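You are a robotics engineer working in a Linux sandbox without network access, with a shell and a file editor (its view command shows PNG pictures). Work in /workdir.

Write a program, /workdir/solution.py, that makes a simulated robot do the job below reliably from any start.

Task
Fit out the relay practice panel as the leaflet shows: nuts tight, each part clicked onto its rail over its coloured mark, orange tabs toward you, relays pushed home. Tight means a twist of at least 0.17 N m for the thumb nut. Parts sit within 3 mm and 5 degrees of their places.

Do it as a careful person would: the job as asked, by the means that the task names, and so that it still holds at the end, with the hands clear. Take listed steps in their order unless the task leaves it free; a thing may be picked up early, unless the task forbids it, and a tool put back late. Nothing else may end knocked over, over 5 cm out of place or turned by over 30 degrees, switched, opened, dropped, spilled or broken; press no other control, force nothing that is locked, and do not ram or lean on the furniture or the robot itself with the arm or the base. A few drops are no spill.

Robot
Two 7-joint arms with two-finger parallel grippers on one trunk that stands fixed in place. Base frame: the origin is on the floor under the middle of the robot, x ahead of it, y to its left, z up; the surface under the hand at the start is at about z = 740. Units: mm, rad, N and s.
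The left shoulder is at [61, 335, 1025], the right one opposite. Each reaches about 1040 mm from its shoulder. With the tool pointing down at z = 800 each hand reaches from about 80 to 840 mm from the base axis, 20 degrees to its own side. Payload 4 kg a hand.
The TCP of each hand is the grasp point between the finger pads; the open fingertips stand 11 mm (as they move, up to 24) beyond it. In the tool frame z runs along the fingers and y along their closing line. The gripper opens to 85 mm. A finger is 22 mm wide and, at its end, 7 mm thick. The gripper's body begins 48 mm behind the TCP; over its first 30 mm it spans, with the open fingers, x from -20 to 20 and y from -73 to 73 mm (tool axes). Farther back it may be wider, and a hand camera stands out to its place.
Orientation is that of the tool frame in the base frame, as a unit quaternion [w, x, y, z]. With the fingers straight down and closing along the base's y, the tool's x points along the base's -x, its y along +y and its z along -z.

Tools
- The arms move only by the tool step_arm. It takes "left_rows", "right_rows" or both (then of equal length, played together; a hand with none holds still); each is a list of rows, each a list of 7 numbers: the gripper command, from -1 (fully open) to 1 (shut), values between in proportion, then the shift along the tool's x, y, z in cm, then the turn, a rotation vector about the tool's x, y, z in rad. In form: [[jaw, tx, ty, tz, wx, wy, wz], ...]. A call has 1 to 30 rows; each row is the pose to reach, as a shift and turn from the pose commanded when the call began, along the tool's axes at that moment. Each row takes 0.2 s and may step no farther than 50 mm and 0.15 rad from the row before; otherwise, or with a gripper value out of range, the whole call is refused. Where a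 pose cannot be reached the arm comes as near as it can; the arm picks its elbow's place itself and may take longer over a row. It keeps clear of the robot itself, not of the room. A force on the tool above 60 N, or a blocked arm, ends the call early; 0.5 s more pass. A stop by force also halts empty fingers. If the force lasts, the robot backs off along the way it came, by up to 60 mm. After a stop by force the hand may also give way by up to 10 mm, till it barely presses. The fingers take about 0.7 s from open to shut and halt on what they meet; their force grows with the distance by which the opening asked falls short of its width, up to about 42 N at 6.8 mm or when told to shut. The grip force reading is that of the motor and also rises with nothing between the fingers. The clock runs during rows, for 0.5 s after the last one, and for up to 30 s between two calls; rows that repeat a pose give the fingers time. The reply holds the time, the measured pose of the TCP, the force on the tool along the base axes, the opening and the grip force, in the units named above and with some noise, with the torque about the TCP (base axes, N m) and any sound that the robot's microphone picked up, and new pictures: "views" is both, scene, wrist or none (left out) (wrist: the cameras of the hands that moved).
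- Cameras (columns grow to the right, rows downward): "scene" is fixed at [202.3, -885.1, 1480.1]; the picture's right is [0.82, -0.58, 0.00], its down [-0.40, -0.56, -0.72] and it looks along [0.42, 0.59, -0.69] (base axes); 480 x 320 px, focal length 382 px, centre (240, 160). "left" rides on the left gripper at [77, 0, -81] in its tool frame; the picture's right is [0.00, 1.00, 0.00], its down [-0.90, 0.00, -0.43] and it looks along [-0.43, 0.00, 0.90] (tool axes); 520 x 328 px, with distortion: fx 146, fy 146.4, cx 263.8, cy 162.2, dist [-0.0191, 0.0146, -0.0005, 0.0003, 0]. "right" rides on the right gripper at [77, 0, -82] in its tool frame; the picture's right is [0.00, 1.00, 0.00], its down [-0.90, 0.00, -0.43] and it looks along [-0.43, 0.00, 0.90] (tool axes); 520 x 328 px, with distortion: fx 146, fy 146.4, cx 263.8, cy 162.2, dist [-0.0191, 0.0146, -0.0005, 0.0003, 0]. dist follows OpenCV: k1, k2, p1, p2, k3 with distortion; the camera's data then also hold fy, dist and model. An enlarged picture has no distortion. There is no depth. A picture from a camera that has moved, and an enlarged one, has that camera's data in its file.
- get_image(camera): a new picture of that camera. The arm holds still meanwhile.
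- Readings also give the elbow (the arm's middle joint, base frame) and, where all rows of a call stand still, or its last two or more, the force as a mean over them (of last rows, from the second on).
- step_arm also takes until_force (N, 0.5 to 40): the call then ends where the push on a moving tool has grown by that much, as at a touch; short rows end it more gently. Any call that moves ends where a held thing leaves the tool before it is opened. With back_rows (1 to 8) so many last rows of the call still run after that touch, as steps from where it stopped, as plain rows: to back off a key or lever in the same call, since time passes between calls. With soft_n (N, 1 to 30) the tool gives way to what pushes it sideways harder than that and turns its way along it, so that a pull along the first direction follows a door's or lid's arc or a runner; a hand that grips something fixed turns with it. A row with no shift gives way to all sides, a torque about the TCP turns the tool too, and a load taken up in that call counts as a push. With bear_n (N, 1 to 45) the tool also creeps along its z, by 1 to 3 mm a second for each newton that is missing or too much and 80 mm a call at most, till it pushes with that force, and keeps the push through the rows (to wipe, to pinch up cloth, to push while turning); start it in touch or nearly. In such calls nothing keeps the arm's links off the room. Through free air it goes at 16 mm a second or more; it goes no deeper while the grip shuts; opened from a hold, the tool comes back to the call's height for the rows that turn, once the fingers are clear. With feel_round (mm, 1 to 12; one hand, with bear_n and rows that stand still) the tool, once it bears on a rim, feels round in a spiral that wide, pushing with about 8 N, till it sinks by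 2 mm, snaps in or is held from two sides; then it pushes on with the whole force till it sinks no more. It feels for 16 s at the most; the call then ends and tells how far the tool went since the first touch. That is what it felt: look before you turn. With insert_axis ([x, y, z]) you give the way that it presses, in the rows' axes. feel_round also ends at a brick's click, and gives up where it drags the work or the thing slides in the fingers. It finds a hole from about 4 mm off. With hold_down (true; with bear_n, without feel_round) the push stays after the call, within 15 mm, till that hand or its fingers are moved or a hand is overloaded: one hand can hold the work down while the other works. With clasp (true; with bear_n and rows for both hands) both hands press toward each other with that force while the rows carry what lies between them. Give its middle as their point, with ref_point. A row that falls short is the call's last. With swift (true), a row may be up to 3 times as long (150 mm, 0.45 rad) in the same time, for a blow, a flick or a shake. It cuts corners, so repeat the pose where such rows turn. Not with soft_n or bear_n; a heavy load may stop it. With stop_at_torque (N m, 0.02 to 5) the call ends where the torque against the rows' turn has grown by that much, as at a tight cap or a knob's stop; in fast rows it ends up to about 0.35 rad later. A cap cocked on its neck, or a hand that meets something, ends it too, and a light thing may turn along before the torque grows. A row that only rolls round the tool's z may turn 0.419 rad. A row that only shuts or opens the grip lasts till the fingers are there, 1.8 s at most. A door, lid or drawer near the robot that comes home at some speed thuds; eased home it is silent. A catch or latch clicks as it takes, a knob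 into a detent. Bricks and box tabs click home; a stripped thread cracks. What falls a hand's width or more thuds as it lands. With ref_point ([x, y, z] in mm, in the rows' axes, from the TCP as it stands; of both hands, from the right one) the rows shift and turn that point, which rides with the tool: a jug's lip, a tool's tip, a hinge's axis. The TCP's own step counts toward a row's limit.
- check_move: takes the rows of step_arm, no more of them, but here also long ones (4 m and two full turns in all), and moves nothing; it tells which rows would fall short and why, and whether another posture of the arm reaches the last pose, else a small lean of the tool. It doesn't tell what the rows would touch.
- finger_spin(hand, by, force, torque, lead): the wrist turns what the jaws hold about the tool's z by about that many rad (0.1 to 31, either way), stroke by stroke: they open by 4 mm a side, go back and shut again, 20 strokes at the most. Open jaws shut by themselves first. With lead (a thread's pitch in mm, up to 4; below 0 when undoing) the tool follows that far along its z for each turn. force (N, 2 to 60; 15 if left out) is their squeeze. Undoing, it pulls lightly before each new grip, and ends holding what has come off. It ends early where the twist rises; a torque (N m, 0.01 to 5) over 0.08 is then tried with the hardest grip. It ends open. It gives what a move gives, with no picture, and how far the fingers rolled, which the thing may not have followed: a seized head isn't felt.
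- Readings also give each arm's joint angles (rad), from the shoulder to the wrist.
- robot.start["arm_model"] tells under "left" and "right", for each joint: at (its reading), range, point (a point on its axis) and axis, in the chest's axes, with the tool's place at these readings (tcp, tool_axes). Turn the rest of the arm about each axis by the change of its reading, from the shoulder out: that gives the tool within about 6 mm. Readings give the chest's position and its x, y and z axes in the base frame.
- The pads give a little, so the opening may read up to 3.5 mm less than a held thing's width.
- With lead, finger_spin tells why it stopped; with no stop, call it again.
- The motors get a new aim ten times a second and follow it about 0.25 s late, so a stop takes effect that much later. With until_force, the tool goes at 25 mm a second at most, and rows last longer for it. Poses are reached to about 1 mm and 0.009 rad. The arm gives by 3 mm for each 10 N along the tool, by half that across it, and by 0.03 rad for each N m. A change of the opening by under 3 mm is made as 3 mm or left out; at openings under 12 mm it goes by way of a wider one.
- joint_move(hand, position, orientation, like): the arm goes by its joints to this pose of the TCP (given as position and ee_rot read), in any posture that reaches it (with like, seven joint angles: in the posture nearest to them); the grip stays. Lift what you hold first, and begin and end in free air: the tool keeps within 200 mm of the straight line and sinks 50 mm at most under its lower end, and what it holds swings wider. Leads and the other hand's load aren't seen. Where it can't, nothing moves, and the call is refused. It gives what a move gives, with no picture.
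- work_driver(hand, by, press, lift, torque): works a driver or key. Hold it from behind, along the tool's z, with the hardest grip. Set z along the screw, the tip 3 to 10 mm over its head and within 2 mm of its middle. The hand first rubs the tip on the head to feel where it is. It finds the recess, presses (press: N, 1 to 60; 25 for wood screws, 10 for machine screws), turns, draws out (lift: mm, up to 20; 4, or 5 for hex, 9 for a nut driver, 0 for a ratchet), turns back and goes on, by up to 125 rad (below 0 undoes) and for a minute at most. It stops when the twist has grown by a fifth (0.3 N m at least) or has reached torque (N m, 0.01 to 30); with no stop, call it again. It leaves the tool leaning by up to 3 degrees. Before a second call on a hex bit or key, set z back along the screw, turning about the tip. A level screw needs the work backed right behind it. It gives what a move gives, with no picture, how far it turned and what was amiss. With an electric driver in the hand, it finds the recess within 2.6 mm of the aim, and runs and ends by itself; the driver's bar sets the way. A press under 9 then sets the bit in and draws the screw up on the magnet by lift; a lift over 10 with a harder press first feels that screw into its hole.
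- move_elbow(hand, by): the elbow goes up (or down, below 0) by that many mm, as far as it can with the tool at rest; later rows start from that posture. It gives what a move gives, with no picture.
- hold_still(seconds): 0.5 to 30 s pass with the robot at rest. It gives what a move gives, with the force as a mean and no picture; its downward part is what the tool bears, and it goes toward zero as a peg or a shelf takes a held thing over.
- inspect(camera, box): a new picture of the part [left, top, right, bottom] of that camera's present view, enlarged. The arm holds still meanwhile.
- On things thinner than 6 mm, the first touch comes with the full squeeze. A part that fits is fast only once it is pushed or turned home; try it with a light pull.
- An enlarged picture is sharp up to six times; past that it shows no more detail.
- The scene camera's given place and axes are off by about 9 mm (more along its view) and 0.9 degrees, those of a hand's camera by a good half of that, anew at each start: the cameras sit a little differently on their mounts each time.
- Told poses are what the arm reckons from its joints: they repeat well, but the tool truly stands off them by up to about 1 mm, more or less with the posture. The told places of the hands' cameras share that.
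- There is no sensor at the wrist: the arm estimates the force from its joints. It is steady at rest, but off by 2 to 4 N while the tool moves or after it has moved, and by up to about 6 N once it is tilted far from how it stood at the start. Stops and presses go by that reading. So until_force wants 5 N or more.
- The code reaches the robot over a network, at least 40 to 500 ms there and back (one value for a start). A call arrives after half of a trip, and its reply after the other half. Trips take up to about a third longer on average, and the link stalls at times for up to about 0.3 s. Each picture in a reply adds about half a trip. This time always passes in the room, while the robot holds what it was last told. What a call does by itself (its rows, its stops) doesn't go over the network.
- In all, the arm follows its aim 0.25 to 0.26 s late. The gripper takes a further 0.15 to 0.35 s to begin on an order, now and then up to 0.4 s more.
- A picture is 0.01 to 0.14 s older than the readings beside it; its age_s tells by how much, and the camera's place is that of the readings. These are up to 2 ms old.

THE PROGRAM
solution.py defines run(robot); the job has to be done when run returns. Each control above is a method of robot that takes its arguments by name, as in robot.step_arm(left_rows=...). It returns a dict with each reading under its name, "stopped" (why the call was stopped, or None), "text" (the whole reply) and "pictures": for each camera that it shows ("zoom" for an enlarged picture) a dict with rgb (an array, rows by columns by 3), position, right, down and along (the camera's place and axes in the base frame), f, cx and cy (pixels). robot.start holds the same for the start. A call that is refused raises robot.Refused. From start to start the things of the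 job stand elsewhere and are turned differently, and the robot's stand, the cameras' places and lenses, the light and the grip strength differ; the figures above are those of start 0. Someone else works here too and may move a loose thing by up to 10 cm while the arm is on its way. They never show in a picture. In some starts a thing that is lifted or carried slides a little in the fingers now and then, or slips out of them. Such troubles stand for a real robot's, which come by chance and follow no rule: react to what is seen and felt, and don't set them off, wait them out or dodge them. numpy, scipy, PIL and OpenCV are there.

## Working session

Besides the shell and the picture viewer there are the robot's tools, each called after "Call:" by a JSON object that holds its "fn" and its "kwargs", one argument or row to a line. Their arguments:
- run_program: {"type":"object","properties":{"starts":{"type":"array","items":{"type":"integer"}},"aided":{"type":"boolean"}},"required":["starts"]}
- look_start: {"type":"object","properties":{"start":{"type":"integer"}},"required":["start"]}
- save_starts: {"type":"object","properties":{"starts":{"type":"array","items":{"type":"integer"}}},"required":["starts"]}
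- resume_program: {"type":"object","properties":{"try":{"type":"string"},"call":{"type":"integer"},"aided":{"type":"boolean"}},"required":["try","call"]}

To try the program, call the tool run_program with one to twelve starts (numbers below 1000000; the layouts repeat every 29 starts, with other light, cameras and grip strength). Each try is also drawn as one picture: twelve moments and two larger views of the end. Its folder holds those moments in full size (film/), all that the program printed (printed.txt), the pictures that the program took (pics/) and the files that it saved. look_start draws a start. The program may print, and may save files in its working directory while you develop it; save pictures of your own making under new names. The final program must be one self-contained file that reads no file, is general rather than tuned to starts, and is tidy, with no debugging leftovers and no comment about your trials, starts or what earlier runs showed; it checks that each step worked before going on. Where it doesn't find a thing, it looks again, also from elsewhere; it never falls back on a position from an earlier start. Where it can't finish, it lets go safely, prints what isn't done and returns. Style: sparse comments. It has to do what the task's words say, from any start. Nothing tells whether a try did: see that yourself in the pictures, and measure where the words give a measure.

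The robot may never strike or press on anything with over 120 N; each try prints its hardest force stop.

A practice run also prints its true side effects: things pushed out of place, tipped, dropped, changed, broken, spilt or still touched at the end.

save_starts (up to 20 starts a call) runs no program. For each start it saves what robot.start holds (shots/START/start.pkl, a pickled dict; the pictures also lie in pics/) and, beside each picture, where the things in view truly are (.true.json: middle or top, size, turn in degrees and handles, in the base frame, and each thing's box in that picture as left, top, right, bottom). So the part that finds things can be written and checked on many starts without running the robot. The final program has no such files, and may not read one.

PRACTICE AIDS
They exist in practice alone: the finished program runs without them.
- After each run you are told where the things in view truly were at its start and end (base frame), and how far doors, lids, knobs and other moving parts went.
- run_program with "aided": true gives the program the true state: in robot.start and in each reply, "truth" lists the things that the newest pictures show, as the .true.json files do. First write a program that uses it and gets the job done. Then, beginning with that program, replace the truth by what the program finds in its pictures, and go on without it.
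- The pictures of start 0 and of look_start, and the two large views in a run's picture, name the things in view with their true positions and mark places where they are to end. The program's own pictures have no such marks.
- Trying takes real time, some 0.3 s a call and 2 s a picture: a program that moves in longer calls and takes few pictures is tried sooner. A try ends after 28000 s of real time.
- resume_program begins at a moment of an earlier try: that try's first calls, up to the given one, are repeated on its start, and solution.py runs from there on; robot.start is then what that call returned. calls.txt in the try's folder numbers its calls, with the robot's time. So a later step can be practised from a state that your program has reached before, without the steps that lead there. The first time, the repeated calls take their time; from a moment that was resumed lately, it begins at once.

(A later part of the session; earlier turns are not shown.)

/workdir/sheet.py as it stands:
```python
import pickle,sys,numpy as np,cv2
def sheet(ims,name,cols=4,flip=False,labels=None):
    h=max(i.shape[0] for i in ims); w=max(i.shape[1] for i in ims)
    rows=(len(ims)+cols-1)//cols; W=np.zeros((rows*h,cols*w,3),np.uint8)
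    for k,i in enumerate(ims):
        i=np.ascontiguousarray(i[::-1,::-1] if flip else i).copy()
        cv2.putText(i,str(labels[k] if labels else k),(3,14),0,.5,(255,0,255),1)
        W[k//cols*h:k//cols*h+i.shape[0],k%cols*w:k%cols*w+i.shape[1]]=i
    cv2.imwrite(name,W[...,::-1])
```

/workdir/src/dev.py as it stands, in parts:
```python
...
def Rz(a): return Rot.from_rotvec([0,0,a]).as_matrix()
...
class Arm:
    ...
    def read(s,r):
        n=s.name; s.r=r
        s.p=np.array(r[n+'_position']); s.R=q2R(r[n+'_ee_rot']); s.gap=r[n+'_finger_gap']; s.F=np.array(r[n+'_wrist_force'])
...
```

```bash
cd /workdir; head -66 runs/007*/printed.txt | cut -c1-900; grep -v '^jm' runs/007*/printed.txt | tail -n +56
```

```text
jm 1.7 real 3.7 sim [ 0.  -0.2  0.2] [-0.39  0.28 -0.5   1.72  0.15  1.18  1.49] [ 0.01 -0.01  0.01  0.   -0.01 -0.01  0.01] None

settle [ 0.1 -0.2  0.3] [-0.0029 -0.0027 -0.0014] [ 0.5 -0.9  1.2] 85.2
settle [ 0.1 -0.2  0.3] [-0.0029 -0.0027 -0.0014] [ 0.5 -0.9  1.1] 85.2
settle [ 0.1 -0.2  0.3] [-0.0029 -0.0027 -0.0014] [ 0.5 -0.9  1.1] 85.2
[0.3, 0, 0] [-0.2 -0.2  0.3] [-0.0029 -0.0027 -0.0014] [ 0.5 -0.9  1.2] 85.2
       [-0.2 -0.2  0.3] [-0.0029 -0.0027 -0.0014] [ 0.5 -0.9  1.2] 85.2
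[0.3, 0, 0] [-0.5 -0.2  0.3] [-0.0029 -0.0027 -0.0014] [ 0.4 -0.9  1.2] 85.2
       [-0.5 -0.2  0.3] [-0.0029 -0.0027 -0.0014] [ 0.4 -0.9  1.1] 85.2
[0.3, 0, 0] [-0.8 -0.2  0.3] [-0.0029 -0.0027 -0.0014] [ 0.4 -0.9  1.2] 85.2
       [-0.8 -0.2  0.3] [-0.0029 -0.0027 -0.0014] [ 0.4 -0.9  1.1] 85.2
[0.3, 0, 0] [0.2 0.  0.3] [-0.0029 -0.0027 -0.0014] [ 0.4 -0.4  1.2] 85.2
       [0.1 0.  0.4] [-0.0029 -0.0027 -0.0014] [ 0.4 -0.4  1.2] 85.2
[-0.3, 0, 0] [0.5 0.  0.4] [-0.0029 -0.0027 -0.0014] [ 0.4 -0.3  1.2] 85.2
       [0.4 0.  0.4] [-0.0029 -0.0027 -0.0014] [ 0.4 -0.3  1.1] 85.2
[-0.3, 0, 0] [0.1 0.1 0.2] [-0.0002 -0.0057 -0.0014] [ 0.7 -0.4 -0.1] 85.2
       [0.2 0.  0.1] [-0.0029 -0.0027 -0.0014] [ 0.7 -0.5 -0.1] 85.2
[-0.3, 0, 0] [0.5 0.  0.1] [-0.0029 -0.0027 -0.0014] [ 0.7 -0.4  0. ] 85.2
       [0.5 0.  0.1] [-0.0029 -0.0027 -0.0014] [ 0.6 -0.4 -0.1] 85.2
[-0.3, 0, 0] [0.8 0.  0.1] [-0.0029 -0.0027 -0.0014] [ 0.6 -0.5 -0.1] 85.2
       [0.3 0.2 0.1] [-0.0001 -0.0028 -0.0014] [-0.1 -0.6 -0.9] 85.2
[0, 0.3, 0] [ 0.3 -0.1 -0.1] [-0.0029 -0.0027 -0.0014] [ 0.  -0.6 -0.8] 85.2
       [ 0.3 -0.1  0. ] [-0.0029 -0.0027 -0.0014] [-0.1 -0.6 -0.8] 85.2
[0, 0.3, 0] [ 0.3 -0.4  0. ] [-0.0029 -0.0027 -0.0014] [ 0.  -0.6 -0.9] 85.2
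       [ 0.3 -0.4  0. ] [-0.0029 -0.0027 -0.0014] [ 0.  -0.6 -0.8] 85.2
[0, 0.3, 0] [-0.1  0.7 -0.1] [-0.0029 -0.0027 -0.0014] [ 0.4 -0.9 -1.3] 85.2
       [-0.1  0.6  0. ] [-0.0029 -0.0027 -0.0014] [ 0.4 -0.8 -1.4] 85.2
[0, -0.3, 0] [-0.1  0.9 -0.1] [-0.0029 -0.0027 -0.0014] [ 0.4 -0.8 -1.3] 85.2
       [-0.1  0.9  0. ] [-0.0029 -0.0027 -0.0014] [ 0.4 -0.9 -1.3] 85.2
[0, -0.3, 0] [ 0.  -0.4  0. ] [-0.0001 -0.0028 -0.0014] [ 1.  -0.2 -1.4] 85.2
       [ 0.  -0.3  0. ] [-0.0029 -0.0027 -0.0014] [ 1.  -0.3 -1.3] 85.2
[0, -0.3, 0] [0. 0. 0.] [-0.0029 -0.0027 -0.0014] [ 1.  -0.3 -1.3] 85.2
       [0. 0. 0.] [-0.0029 -0.0027 -0.0014] [ 1.  -0.3 -1.3] 85.2
[0, 0, -10] [ 0.  -0.4 -0.4] [-0.0029 -0.0027 -0.0014] [-1.  -1.7 -1.4] 85.2
       [ 0.2 -0.3 -0.1] [-0.0029 -0.0027 -0.0014] [-1.2 -1.4 -0.3] 85.2
[0, 0, -10] [ 0.5 -0.4  0.4] [-0.0016 -0.0042 -0.0027] [-0.4 -0.7  0.9] 85.2
       [ 0.4 -0.3  0.5] [-0.0016 -0.0042 -0.0014] [-0.5 -0.6  1. ] 85.2
[0, 0, 10] [-0.3 -0.2  0.1] [-0.0016 -0.0042 -0.0014] [ 0.1 -0.3 -0.3] 85.2
       [-0.2 -0.3  0. ] [-0.0016 -0.0042 -0.0014] [ 0.2 -0.3 -0.3] 85.2
[30, 0, 0] [ 0.4 -0.1 -0.4] [-0.0014  0.0015 -0.0014] [-0.2  0.3 -1.3] 85.2
       [ 0.2  0.1 -0.3] [-0.0014  0.0015 -0.0014] [-0.7  0.5 -1.4] 85.2
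[0, 30, 0] [-0.5 -0.6  0. ] [-0.0028  0.0001 -0.0014] [-1.1  1.1  0.7] 85.2
       [-0.5 -0.3  0.1] [-0.0014  0.0015 -0.0014] [-1.   1.3  0.5] 85.2
[0, 0, -10] [-0.4 -0.3  0.2] [-0.0014  0.0015 -0.0014] [0.3 0.1 0. ] 85.2
       [-0.4 -0.2  0.2] [-0.0014  0.0015 -0.0014] [0.3 0.2 0.1] 85.2
-0.5 64.3 0.0 54.5 0.5415422916412354
0 42.5 0.1 55.8 0.554215669631958
0.5 21.1 0.0 57.2 0.5531167984008789
0.7 12.5 0.0 58.6 0.7045221328735352
1 0.0 30.0 60.0 0.708653450012207
-1 84.7 0.0 62.0 0.9339148998260498
{'stopped': None, 'text': 'left hand would fall short: row 1, 2, 3 (row 1: joint 6, 7 at its end (1 is at the shoulder); short by 2.0 mm and 0.471 rad; no clear posture reaches the last pose from here)', 'left hand would fall short': 'row 1, 2, 3 (row 1: joint 6, 7 at its end (1 is at the shoulder); short by 2.0 mm and 0.471 rad; no clear posture reaches the last pose from here)', 'pictures': {}}
{'stopped': None, 'text': 'every row is in reach', 'every row is in reach': '', 'pictures': {}}
left hand out of reach, approached as far as the arm can: row 19 (row 19: joint 6, 7 at its end (1 is at the shoulder); short by 1.0 mm and 0.105 rad) | left joints allow a turn about the tool's z of: [0.0, -6.283] dict_keys(['stopped', 'text', 'clock', 'left_position', 'left_ee_rot', 'left_wrist_force', 'left_torque', 'left_finger_gap', 'left_grip_force', 'left_joint angles', 'left_elbow', 'left hand out of reach, approached as far as the arm can', 'right_position', 'right_ee_rot', 'right_wrist_force', 'right_torque', 'right_finger_gap', 'right_grip_force', 'right_joint angles', 'right_elbow', "left joints allow a turn about the tool's z of", 'chest position', 'chest axes', 'truth', 'pictures']) None
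short [-0.5 -0.5  0.2] [-0.0057 -0.0005  0.3823] [-0.2  0.3  0.4] 84.7
jm 2.3 real 5.6 sim [ 0.  -0.3 -0.1] [-0.39  0.28 -0.5   1.72  0.15  1.18  1.49] [-0. -0. -0.  0.  0. -0.  0.] None
jm 1.5 real 76.1 sim [-0.4 -0.1  0. ] [ 0.23  0.69 -0.5   1.51  0.36  1.04  2.33] [-0.01  0.01 -0.02 -0.    0.01  0.01 -0.01] None
jm 1.2 real 3.1 sim [-0.3  0.2  0. ] [ 0.22  1.01 -0.5   0.91  0.23  1.6   2.54] [-0.    0.   -0.01 -0.    0.01  0.   -0.01] None
jm 1.7 real 4.3 sim [ 0.1 -0.4  0. ] [ 0.26  0.72 -0.5   1.45  0.37  1.06  1.51] [-0.  0. -0.  0.  0.  0. -0.] None
jm 1.0 real 2.6 sim [ 0.2 -0.3  0.5] [ 0.04  0.85 -0.5   1.26  0.05  1.23  1.91] [-0.01  0.   -0.02  0.    0.01 -0.   -0.01] None
jm 1.9 real 4.8 sim [-0.   0.1  0. ] [ 0.26  0.75 -0.5   1.39  0.38  1.1   0.72] [ 0.   -0.    0.01 -0.   -0.01  0.    0.02] None
jm 1.1 real 2.8 sim [-0.2 -0.6 -0.2] [-0.05  0.66 -0.5   1.65 -0.03  0.77  1.22] [-0.01  0.   -0.01 -0.    0.01  0.   -0.01] None
jm 2.1 real 5.2 sim [0.4 0.4 0.2] [ 0.24  0.77 -0.5   1.34  0.38  1.12 -0.05] [-0.    0.   -0.   -0.01  0.    0.01 -0.  ] None
jm 1.5 real 3.4 sim [-0.3 -0.4 -0.3] [ 0.08  0.52 -0.49  1.89  0.34  0.46 -0.02] [-0.01  0.   -0.02 -0.    0.03  0.01 -0.03] None
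jm 1.7 real 3.7 sim [ 0.1 -0.   0.5] [ 0.21  0.77 -0.5   1.36  0.38  1.11 -0.82] [ 0.01 -0.01  0.03 -0.   -0.02 -0.01  0.02] None
jm 1.3 real 3.1 sim [0.4 0.  0. ] [ 0.31  0.56 -0.5   1.82  0.81  0.72 -1.38] [-0.01  0.   -0.01 -0.   -0.    0.    0.  ] None
no ik [ 786. -582.  855.] [-0.2   1.51 -0.57 -0.29  0.67  2.05  0.45]
no ik [ 775. -333.  851.] [ 0.03  1.44 -0.54 -0.08  0.54  2.    0.05]
no ik [ 720. -453.  851.] [-0.17  1.37 -0.58  0.1   0.61  1.93  0.18]
no ik [760. 346. 911.] [ 0.01  1.36 -0.51 -0.1   0.53  2.01  0.08]
no ik [733. 263. 941.] [ 0.06  1.21 -0.58  0.19  0.52  1.91 -0.13]
no ik [693.  64. 905.] [ 0.49  1.26 -0.56  0.24  0.84  1.84  1.09]
no ik [769. 161. 923.] [ 0.32  1.44 -0.54 -0.36  0.56  2.12 -0.09]
```

```bash
cd /workdir; python3 -c "
from sheet import *
P=pickle.load(open('runs/007_start0/parts.pkl','rb'))
print(len(P))
k=[0,2,4,5,6,8,9,11,12,13,14,15,16,17,18,19,20,21]
sheet([P[i]['rgb'][:,60:460] for i in k],'v/a.png',cols=5,labels=k)
k=list(range(25,len(P)))
sheet([P[i]['rgb'][:,60:460] for i in k],'v/b.png',cols=4,labels=k)
"
```

```text
40
```

View /workdir/v/a.png

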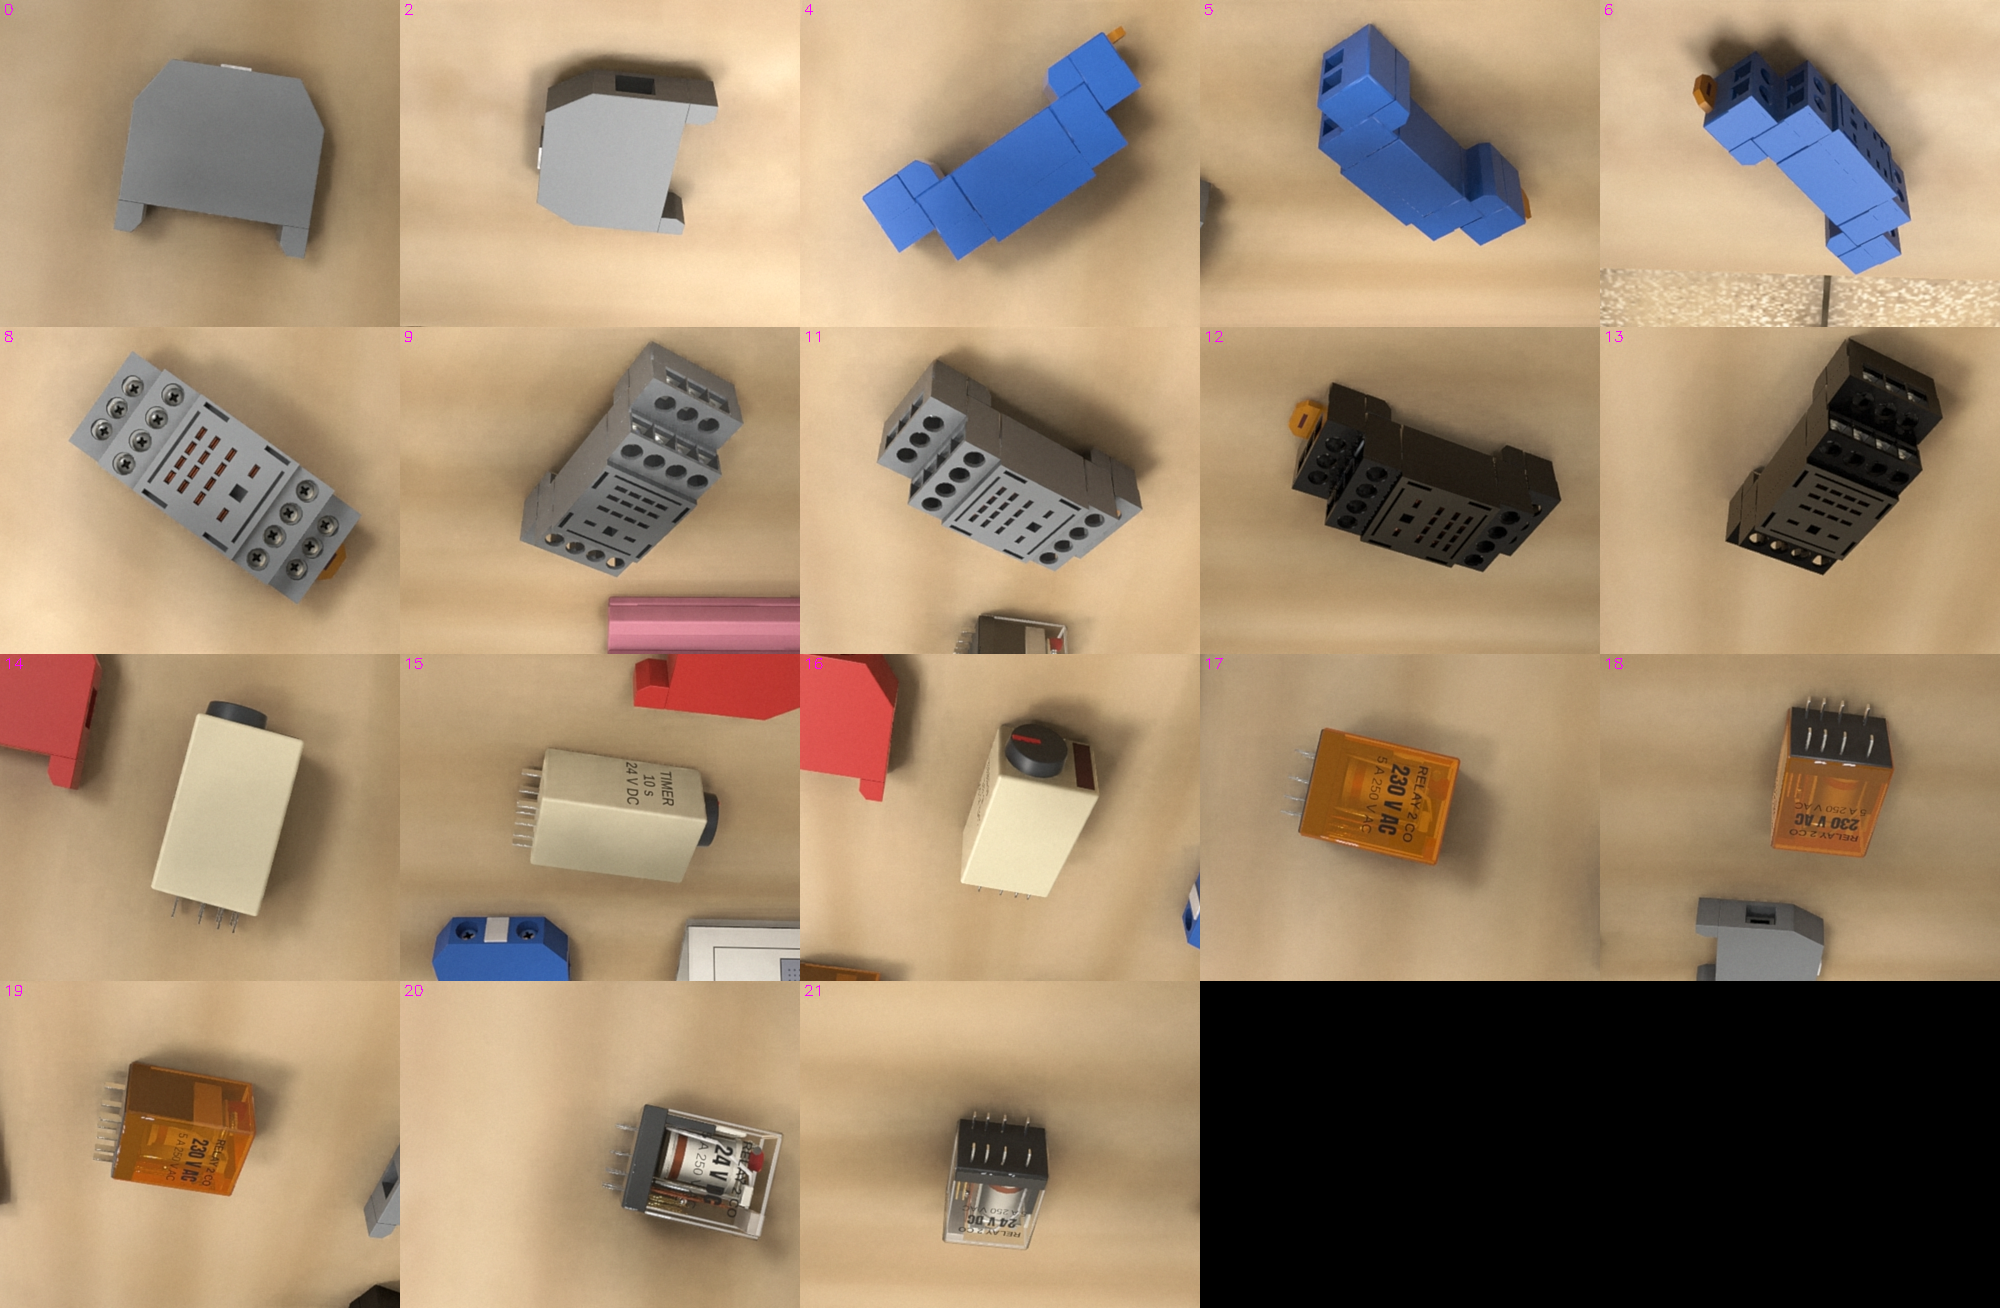

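View /workdir/v/b.png

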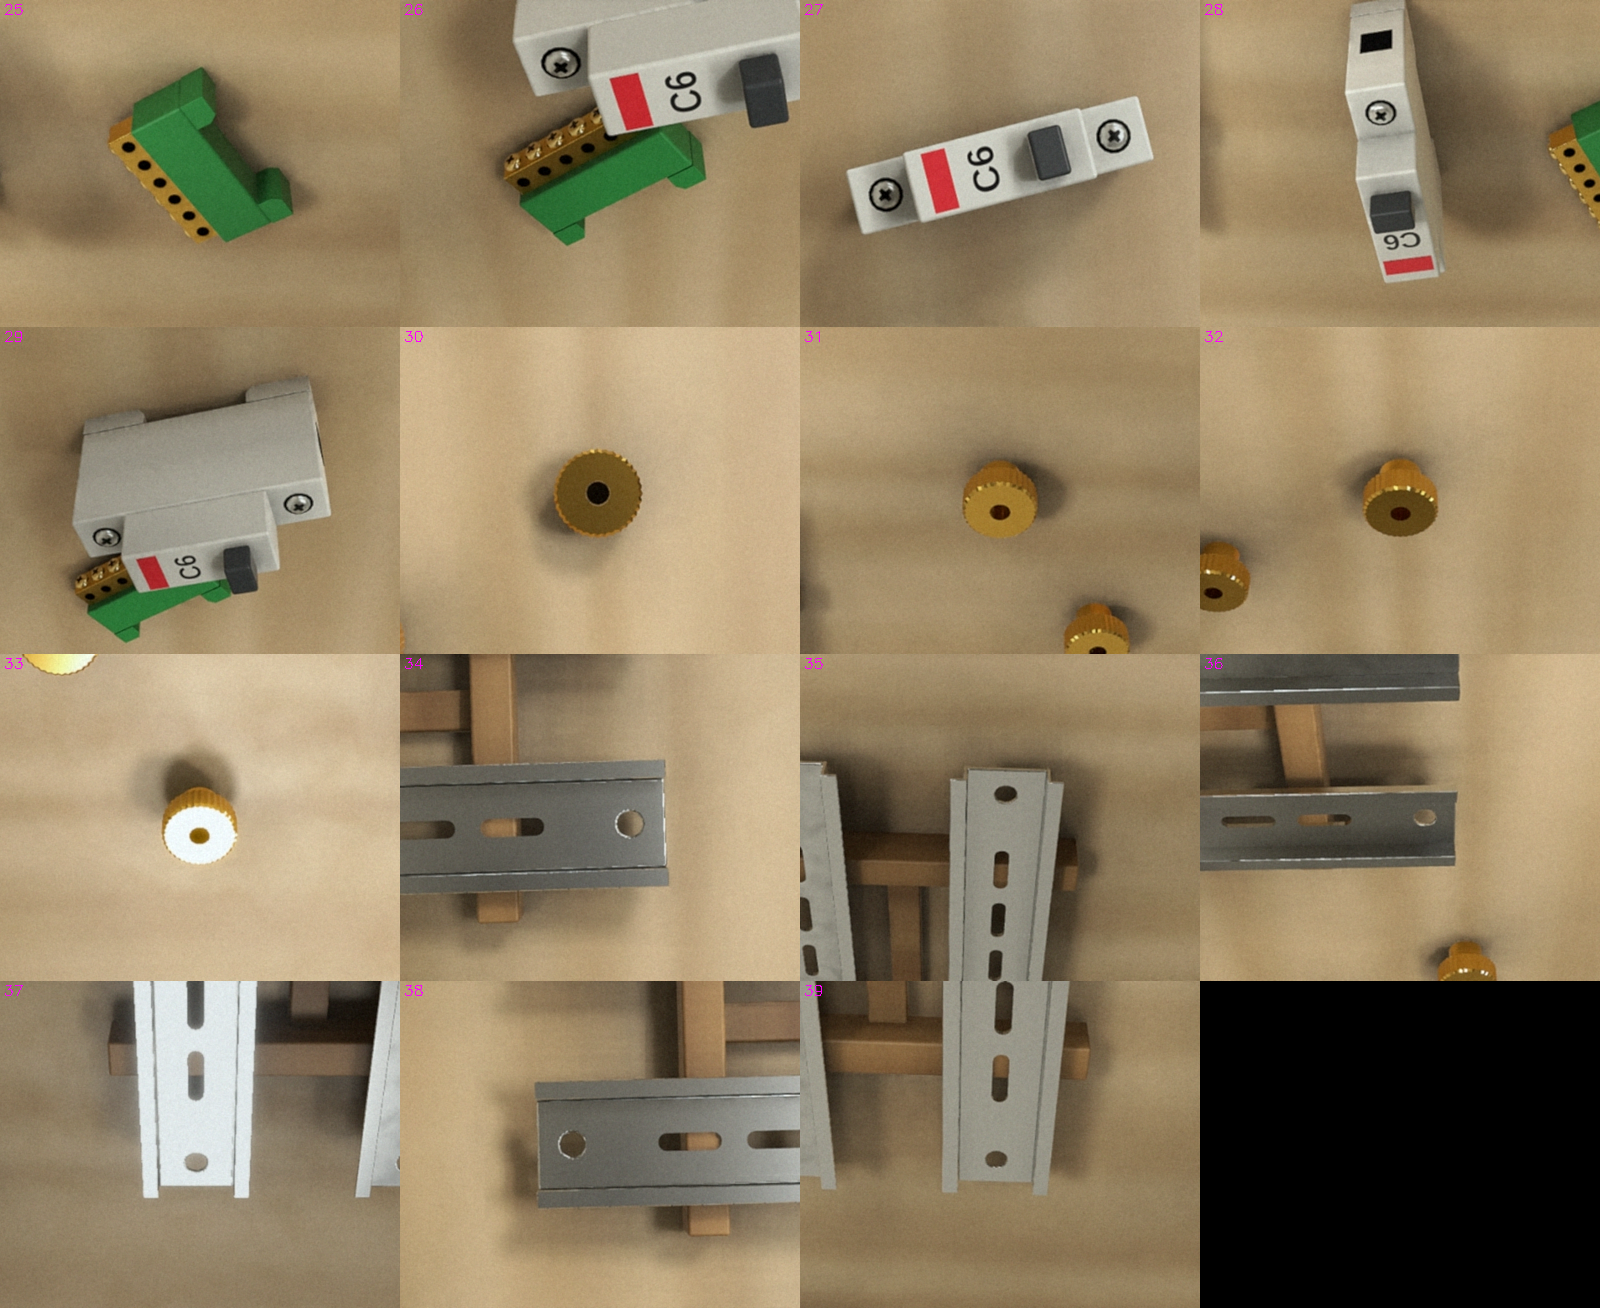

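```bash
cd /workdir; cat > g1.py <<'E'
exec(open('src/dev.py').read())
from sheet import sheet
from scipy.optimize import least_squares
C=pickle.load(open('runs/007_start0/cal.pkl','rb'))
m=pickle.load(open('runs/005_start0/plate.pkl','rb'))
def back(c,uv,z):
    uv=np.atleast_2d(uv); d=c['along']+np.outer((uv[:,0]-c['cx'])/c['f'],c['right'])+np.outer((uv[:,1]-c['cy'])/c['f'],c['down'])
    return c['position']+d*((z-c['position'][2])/d[:,2])[:,None]
g=cv2.cvtColor(m['rgb'],cv2.COLOR_RGB2GRAY).astype(np.float32)
bh=cv2.morphologyEx(g,cv2.MORPH_BLACKHAT,np.ones((11,11)))
n,lab,st,cen=cv2.connectedComponentsWithStats((bh>50).astype(np.uint8))
k=(st[:,4]>18)&(st[:,4]<50)&(st[:,2]<9)&(st[:,3]<9); uv=cen[k]+.5
P=(back(m,uv,756)-[524,-74,0])@Rz(np.radians(12)); print(len(P),P.min(0),P.max(0))
from scipy.spatial import cKDTree
d,_=cKDTree(P).query(P,2); pitch=np.median(d[:,1]); print(pitch)
i0=np.argmin(np.linalg.norm(P[:,:2],axis=1)); ij=(P-P[i0])[:,:2]/pitch
for rad in (3,6,12,40):
    s=np.abs(ij).max(1)<rad; H,_=cv2.findHomography(uv[s],np.round(ij[s]),cv2.RANSAC,.1); ij=cv2.perspectiveTransform(uv[None],H)[0]
print(np.round(ij).min(0),np.round(ij).max(0),np.std(ij-np.round(ij)))
T=lambda p: cv2.perspectiveTransform((1080-np.array(p,float))[None],H)[0]
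co=T([(737,68),(901.5,868.5),(259,1004)]); print(co)
S=np.array([250/(co[0,0]-co[1,0]),200/(co[2,1]-co[1,1])]); o=(co[0]+co[2])/2; print(S,o)
np.set_printoptions(precision=1,suppress=True,linewidth=200)
for n,p in dict(green=[(189,350),(402,305),(412,356),(199,401)],blue=[(221,506),(434,462),(442,499),(229,544)],g2=[(229,548),(443,504),(451,541),(237,587)],g1=[(238,591),(452,546),(460,584),(246,629)],red=[(247,633),(460,589),(468,627),(255,671)],white=[(256,792),(515,738),(527,795),(267,850)],grey=[(474,259),(713,210),(733,306),(494,356)],wb=[(506,412),(744,363),(764,458),(526,508)],bl=[(539,573),(778,523),(793,596),(554,646)],nb=[(568,712),(807,662),(822,735),(583,785)],s1=[(224,186),(302,170),(462,948),(384,965)],s2=[(531,122),(609,106),(771,885),(693,901)],studs=[(268,213),(576,150),(417,921),(726,858)]).items(): print(n,((T(p)-o)*S).ravel())
E
python3 g1.py
```

```text
668 [-116.39421183 -118.75149705  756.        ] [114.91388036 134.89461558 756.        ]
5.443571210796312
[-21. -22.] [21. 25.] 0.027851597996454938
[[ 22.47045832 -17.16520245]
 [-22.43652499 -17.04431875]
 [-22.50390584  18.99459816]]
[5.56706288 5.54955635] [-0.01672376  0.91469785]
green [74.8 80.8 75.  14.5 59.1 14.7 58.9 81. ]
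blue [26.1 80.9 26.  14.7 14.4 14.6 14.2 80.9]
g2 [13.  81.1 12.8 14.6  1.3 14.5  0.8 81.2]
g1 [ -0.4  81.1  -0.3  14.5 -12.2  14.5 -12.3  81.1]
red [-13.6  81.  -13.7  14.8 -25.5  14.7 -25.4  81. ]
white [-61.7  88.2 -61.7   7.6 -79.5   7.5 -79.7  88.5]
grey [ 84.3  -9.9  84.1 -84.3  54.1 -84.3  54.   -9.8]
wb [ 36.5  -9.9  36.3 -84.1   6.6 -84.1   6.5 -10. ]
bl [-13.8  -9.8 -13.7 -84.3 -36.5 -84.2 -36.6  -9.8]
nb [-57.2  -9.8 -57.1 -84.3 -79.9 -84.2 -80.   -9.8]
s1 [ 121.7   60.2  121.7   36.  -121.1   36.4 -121.3   60.7]
s2 [ 121.8  -35.4  121.8  -59.7 -121.6  -59.7 -121.5  -35.4]
studs [ 110.9   48.8  110.6  -47.1 -110.3   48.1 -110.7  -47.9]
```

```bash
cd /workdir; cat > src/a_geom.py <<'E'
"""Fits out the relay practice panel. Lengths in mm, poses as 4x4 matrices in the base frame."""
import itertools

import cv2
import numpy as np
from scipy import ndimage
from scipy.optimize import least_squares
from scipy.spatial import ConvexHull, cKDTree
from scipy.spatial.transform import Rotation

PI = np.pi


class Trouble(Exception):
    """A step did not work."""


# ---------------------------------------------------------------- geometry

def rotation(vector):
    return cv2.Rodrigues(np.array(vector, float))[0]


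def rotvec(matrix):
    return Rotation.from_matrix(matrix).as_rotvec()


def pose(position=(0, 0, 0), axes=np.eye(3)):
    out = np.eye(4)
    out[:3, :3], out[:3, 3] = axes, position
    return out


def shift(x=0.0, y=0.0, z=0.0):
    return pose((x, y, z))


def turn(x=0.0, y=0.0, z=0.0):
    return pose(axes=rotation((x, y, z)))


def nudge(six):
    return pose(six[:3], rotation(six[3:]))


def inv(frame):
    return pose(-frame[:3, :3].T @ frame[:3, 3], frame[:3, :3].T)


def apply(frame, points):
    return np.asarray(points, float) @ frame[:3, :3].T + frame[:3, 3]


def offset(a, b):
    """Shift and rotation vector that lead from a to b, in a's axes."""
    step = inv(a) @ b
    return np.r_[step[:3, 3], rotvec(step[:3, :3])]


def apart(a, b):
    six = offset(a, b)
    return np.linalg.norm(six[:3]), np.linalg.norm(six[3:])


def heading(frame):
    return np.arctan2(frame[1, 0], frame[0, 0])


def wrap(angle):
    return (angle + PI) % (2 * PI) - PI


def unit(vectors):
    return vectors / (np.linalg.norm(vectors, axis=-1, keepdims=True) + 1e-9)


def box(x0, x1, y0, y1, z0, z1):
    return np.array(list(itertools.product((x0, x1), (y0, y1), (z0, z1))), float)


def ring(radius, z, x=0.0, y=0.0, n=24):
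    angles = np.arange(n) * 2 * PI / n
    return np.c_[x + radius * np.cos(angles), y + radius * np.sin(angles), np.full(n, z)]


def rectangle(x, y, half_x, half_y, z):
    return [(x + a * half_x, y + b * half_y, z) for a, b in ((-1, -1), (1, -1), (1, 1), (-1, 1))]
E
cat > g2.py <<'E'
exec(open('src/a_geom.py').read())
import pickle
np.set_printoptions(precision=2,suppress=True,linewidth=200)
C=pickle.load(open('runs/007_start0/cal.pkl','rb'))
def campose(c): return pose(c['position'],Rotation.from_matrix(np.c_[c['right'],c['down'],c['along']]).as_matrix())
def pr(c,T,P):
    q=apply(T,P); return q[:,:2]/q[:,2:]*c['f']+[c['cx']-.5,c['cy']-.5]
marks=[(66.7,47.5,8,33,(40,150,60)),(19.8,47.5,6,33,(40,100,200)),(6.6,47.5,6,33,(140,140,140)),(-6.6,47.5,6,33,(140,140,140)),(-19.8,47.5,6,33,(200,40,40)),(-70.9,47.5,9,40,(250,250,250)),(68.8,-47.5,15,37,(140,140,140)),(21.2,-47.5,15,37,(30,30,30)),(-25.5,-47.5,11.5,37,(40,100,200)),(-68.9,-47.5,11.5,37,(30,30,30))]
tm=np.zeros((440,540,3),np.uint8); tm[:]=(200,170,120); tm[20:420,20:520]=(205,205,235)
for x,y,a,b,c in marks: tm[int(220+2*(y-b)):int(220+2*(y+b)),int(270+2*(x-a)):int(270+2*(x+a))]=c
for y in (47.5,-47.5): tm[int(220+2*(y-12)):int(220+2*(y+12)),30:510]=(205,205,235)
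G=np.array([(i*250/45,j*200/36,0) for i in range(-21,22) for j in range(-17,18)])
res=[]
for c in C:
    T=inv(campose(c))@shift(524,-74,756)@turn(z=np.radians(12))
    co=np.array([[-125,-100,0],[125,-100,0],[125,100,0],[-125,100,0.]]); tc=(co[:,:2]*2+[269.5,219.5]).astype(np.float32)
    K=np.array([[c['f'],0,c['cx']-.5],[0,c['f'],c['cy']-.5],[0,0,1]])
    H=cv2.getPerspectiveTransform(tc,pr(c,T,co).astype(np.float32)).astype(np.float32)
    for s in (15,5): _,H=cv2.findTransformECC(tm[...,2].astype(np.float32)-tm[...,0],c['rgb'][...,2].astype(np.float32)-c['rgb'][...,0],H,cv2.MOTION_HOMOGRAPHY,(3,40,1e-5),None,s)
    _,rv,tv=cv2.solvePnP(co,cv2.perspectiveTransform(tc[None],H)[0].astype(float),K,None); T=pose(tv.ravel(),rotation(rv.ravel()))
    g=c['rgb'].astype(np.float32).mean(2); bh=cv2.GaussianBlur(cv2.morphologyEx(g,cv2.MORPH_BLACKHAT,np.ones((7,7))),(0,0),1.2)
    v,u=np.nonzero((bh==cv2.dilate(bh,np.ones((5,5))))[1:-1,1:-1]&(bh>25)[1:-1,1:-1]); u+=1;v+=1
    uv=np.c_[u+.5*(bh[v,u-1]-bh[v,u+1])/(bh[v,u-1]+bh[v,u+1]-2*bh[v,u]),v+.5*(bh[v-1,u]-bh[v+1,u])/(bh[v-1,u]+bh[v+1,u]-2*bh[v,u])]
    for r in (3.5,1.5,.6,.4):
        d,i=cKDTree(uv).query(pr(c,T,G)); k=d<r
        s=least_squares(lambda x:(pr(c,T@nudge(x),G[k])-uv[i[k]]).ravel(),np.zeros(6),loss='soft_l1',f_scale=.3); T=T@nudge(s.x)
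    res.append((c,T,G[k],uv[i[k]])); print(k.sum(),'%.3f'%np.std(s.fun),end='; ')
print(np.unique(np.round(np.concatenate([r[2][:,1] for r in res])/5.556),return_counts=True))
out={}
for arm in ('right','left'):
  for sel in (slice(0,None,2),slice(None)):
    R=[r for r in res if r[0]['arm']==arm][sel]
    W0=shift(524,-74,756)@turn(z=np.radians(12))
    def f(x): return np.concatenate([offset(W0@nudge(x[6:12]),campose(c)@nudge(x[:6])@T)*[1,1,1,200,200,200] for c,T,_,_ in R]+[x[:3]*.02])
    s=least_squares(f,np.zeros(12)); print(arm,s.x[:3],np.degrees(s.x[3:6]),(W0@nudge(s.x[6:]))[:3,3],np.degrees(s.x[9:]))
    print(s.fun[:-3].reshape(-1,6).T)
  out[arm]=nudge(s.x[:6]); c=R[0][0]; print('cam in tool',apply(inv(pose(c['p'],c['R'])),(campose(c)@out[arm])[:3,3]))
pickle.dump(out,open('cal0.pkl','wb'))
E
python3 g2.py
```

```text
543 0.076; 467 0.092; 585 0.077; 578 0.090; 569 0.081; 545 0.095; 505 0.078; 489 0.093; 495 0.082; 463 0.089; 544 0.078; 542 0.093; 505 0.081; 455 0.089; 563 0.083; 526 0.093; 593 0.086; 575 0.094; 533 0.081; 559 0.099; 505 0.086; 447 0.095; 522 0.081; 510 0.090; (array([-16., -15., -14., -13., -12., -11.,  -6.,  -5.,  -4.,  -3.,  -2.,  -1.,   0.,   1.,   2.,   3.,   4.,   5.,   6.,   8.,  11.,  12.,  13.,  14.,  15.,  16.]), array([601, 285, 317, 361, 380, 284, 293, 416, 430, 429, 421, 891, 894, 892, 825, 576, 567, 544, 381,   1, 349, 465, 446, 406, 596, 568]))
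right [ 0.27 -2.73 -0.67] [-0.38 -1.48  2.87] [524.33 -73.48 752.76] [ 0.01 -0.04 -3.55]
[[-0.05 -0.11  0.03  0.14 -0.07  0.08]
 [ 0.03 -0.   -0.05 -0.13  0.04  0.1 ]
 [ 0.03 -0.08 -0.03 -0.06 -0.01  0.14]
 [ 0.01  0.01  0.01 -0.06 -0.02  0.04]
 [ 0.02  0.01  0.    0.    0.01 -0.05]
 [ 0.06 -0.02 -0.03 -0.03 -0.    0.02]]
right [-5.64  0.6  -7.12] [-0.36 -0.01 -0.18] [524.36 -73.43 759.92] [ 0.01 -0.05 -0.17]
[[-0.11 -0.05 -0.18  0.14  0.02 -0.02  0.12  0.06 -0.14  0.04  0.    0.12]
 [ 0.06 -0.02  0.03  0.01 -0.03 -0.05 -0.15 -0.02  0.03  0.13  0.05 -0.04]
 [ 0.09 -0.06 -0.02 -0.13  0.03 -0.17 -0.    0.05  0.05 -0.1   0.2   0.06]
 [ 0.06 -0.04  0.09 -0.11  0.14 -0.17  0.01 -0.1  -0.04  0.03 -0.06  0.18]
 [ 0.12  0.    0.08 -0.06 -0.01 -0.04 -0.04  0.04 -0.03 -0.01 -0.07  0.01]
 [ 0.07  0.   -0.01 -0.06 -0.02 -0.03 -0.02 -0.05  0.01  0.04  0.03  0.04]]
cam in tool [ 78.15  -5.9  -88.29]
left [-0.58 -2.36  1.11] [ 0.37  0.1  -0.2 ] [523.89 -73.88 752.87] [-0.01  0.02  0.11]
[[-0.05  0.01 -0.05  0.09 -0.23  0.23]
 [-0.02 -0.05 -0.06  0.18 -0.05  0.  ]
 [-0.01  0.08 -0.04 -0.07  0.1  -0.07]
 [ 0.02 -0.02  0.03 -0.01 -0.05  0.03]
 [ 0.02 -0.05  0.01  0.01 -0.04  0.04]
 [-0.02 -0.02  0.02  0.05  0.02 -0.06]]
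left [-0.05  0.73 -5.26] [ 0.39 -0.02  0.05] [523.85 -73.92 759.94] [-0.01  0.02 -0.16]
[[ 0.01 -0.17  0.06  0.08 -0.04  0.    0.1  -0.16 -0.19 -0.14  0.31  0.13]
 [ 0.04 -0.15  0.   -0.1  -0.04  0.01  0.19  0.12 -0.07 -0.13  0.01  0.12]
 [-0.02  0.14  0.07 -0.13 -0.05  0.04 -0.08  0.12  0.09 -0.12 -0.08  0.01]
 [ 0.03 -0.05 -0.06 -0.02 -0.03  0.14 -0.05  0.15 -0.05 -0.09  0.08 -0.07]
 [ 0.11 -0.01  0.03 -0.09  0.04  0.   -0.01  0.03 -0.08 -0.01  0.01 -0.02]
 [-0.02  0.07 -0.03 -0.04  0.02 -0.02  0.04  0.04  0.02  0.04 -0.06 -0.06]]
cam in tool [ 79.56  -0.41 -86.11]
```

```bash
cd /workdir
cat > g3.py <<'E'
exec(open('src/a_geom.py').read())
import pickle
from sheet import sheet
P=pickle.load(open('runs/007_start0/parts.pkl','rb')); cal=pickle.load(open('cal0.pkl','rb'))
def campose(c): return pose(c['position'],Rotation.from_matrix(np.c_[c['right'],c['down'],c['along']]).as_matrix())@cal[c['arm']]
def pr(c,P):
    q=apply(inv(campose(c)),P); return q[:,:2]/q[:,2:]*c['f']+[c['cx']-.5,c['cy']-.5]
def back(c,uv,z):
    T=campose(c); uv=np.array(uv,float); d=np.c_[(uv-[c['cx']-.5,c['cy']-.5])/c['f'],np.ones(len(uv))]@T[:3,:3].T
    return T[:3,3]+d*((z-T[2,3])/d[:,2])[:,None]
def rect(c,T,w,h,s=7):
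    X,Y=np.meshgrid((np.arange(w*s)+.5)/s-w/2,h/2-(np.arange(h*s)+.5)/s); uv=pr(c,apply(T,np.c_[X.ravel(),Y.ravel(),0*X.ravel()])).reshape(*X.shape,2).astype(np.float32)
    im=cv2.remap(c['rgb'],uv,None,cv2.INTER_CUBIC)
    for x in range(-100,101,5):
        for y in range(-100,101,5): cv2.circle(im,(int((x+w/2)*s),int((h/2-y)*s)),1 if x%10==0 and y%10==0 else 0,(0,255,0) if x or y else (255,0,0),-1)
    return im
np.set_printoptions(precision=1,suppress=True,linewidth=200)
if __name__=='__main__':
    def poly(i,off,pts,z,a,b):
        W=back(P[i],np.array(pts,float)-off+[60,0],z); d=W[b]-W[a]; T=pose((W[a]+W[b])/2)@turn(z=np.arctan2(d[1],d[0])); print(i,apply(inv(T),W)[:,:2].round(1).tolist()); return T
    T0=poly(0,[0,0],[(114,229),(303,257),(324,131),(302,78),(171,59),(133,102),(146,204),(282,224)],752,0,1)
    T4=poly(4,[800,0],[(863,199),(1104,32),(1140,85),(1109,108),(1127,143),(1095,176),(999,241),(958,260),(933,229),(899,252)],763,0,1)
    T8=poly(8,[0,327],[(101,396),(330,558)],761,0,1)
    T14=poly(14,[0,654],[(151,887),(257,915),(304,742),(197,713)],761.5,0,1)
    T17=poly(17,[1200,654],[(1324,728),(1298,836),(1437,864),(1461,756)],761.5,0,1)
    T27=poly(27,[800,0],[(855,202),(1145,128)],800,0,1)
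    e=shift(691,349,756)@turn(z=np.radians(-58+90))
    ims=[rect(P[0],T0@shift(0,22),90,56),rect(P[4],T4@shift(0,-15),90,56),rect(P[8],T8@shift(z=8),90,56),rect(P[14],T14@shift(0,20)@turn(z=PI/2),90,56),rect(P[17],T17@shift(0,20)@turn(z=PI/2),90,56),rect(P[25],e,90,56),
      rect(P[29],shift(664,266,780)@turn(z=np.radians(-80))@shift(x=9)@turn(z=PI/2)@turn(x=PI/2),100,80,5),rect(P[34],shift(597,98,757)@shift(3,69)@turn(z=np.radians(-2))@shift(-90),90,56),rect(P[11],T8@shift(0,15,-1)@turn(x=PI/2),90,56)]
    sheet(ims,'v/a.png',cols=3)
E
python3 g3.py
```

```text
0 [[-25.0, 0.0], [25.0, 0.0], [25.6, 33.5], [17.8, 46.3], [-16.8, 46.2], [-25.0, 33.6], [-17.7, 7.7], [18.3, 7.8]]
4 [[-37.2, -0.0], [37.2, -0.0], [37.1, -16.2], [27.3, -16.6], [26.0, -26.5], [14.6, -28.7], [-14.9, -28.5], [-26.2, -26.5], [-26.9, -16.4], [-37.4, -16.3]]
8 [[-36.5, 0.0], [36.5, 0.0]]
14 [[-13.9, -0.0], [13.9, -0.0], [14.2, 45.5], [-13.9, 45.7]]
17 [[-14.1, 0.0], [14.1, 0.0], [12.7, 36.1], [-15.4, 35.6]]
27 [[-38.2, 0.0], [38.2, 0.0]]
```

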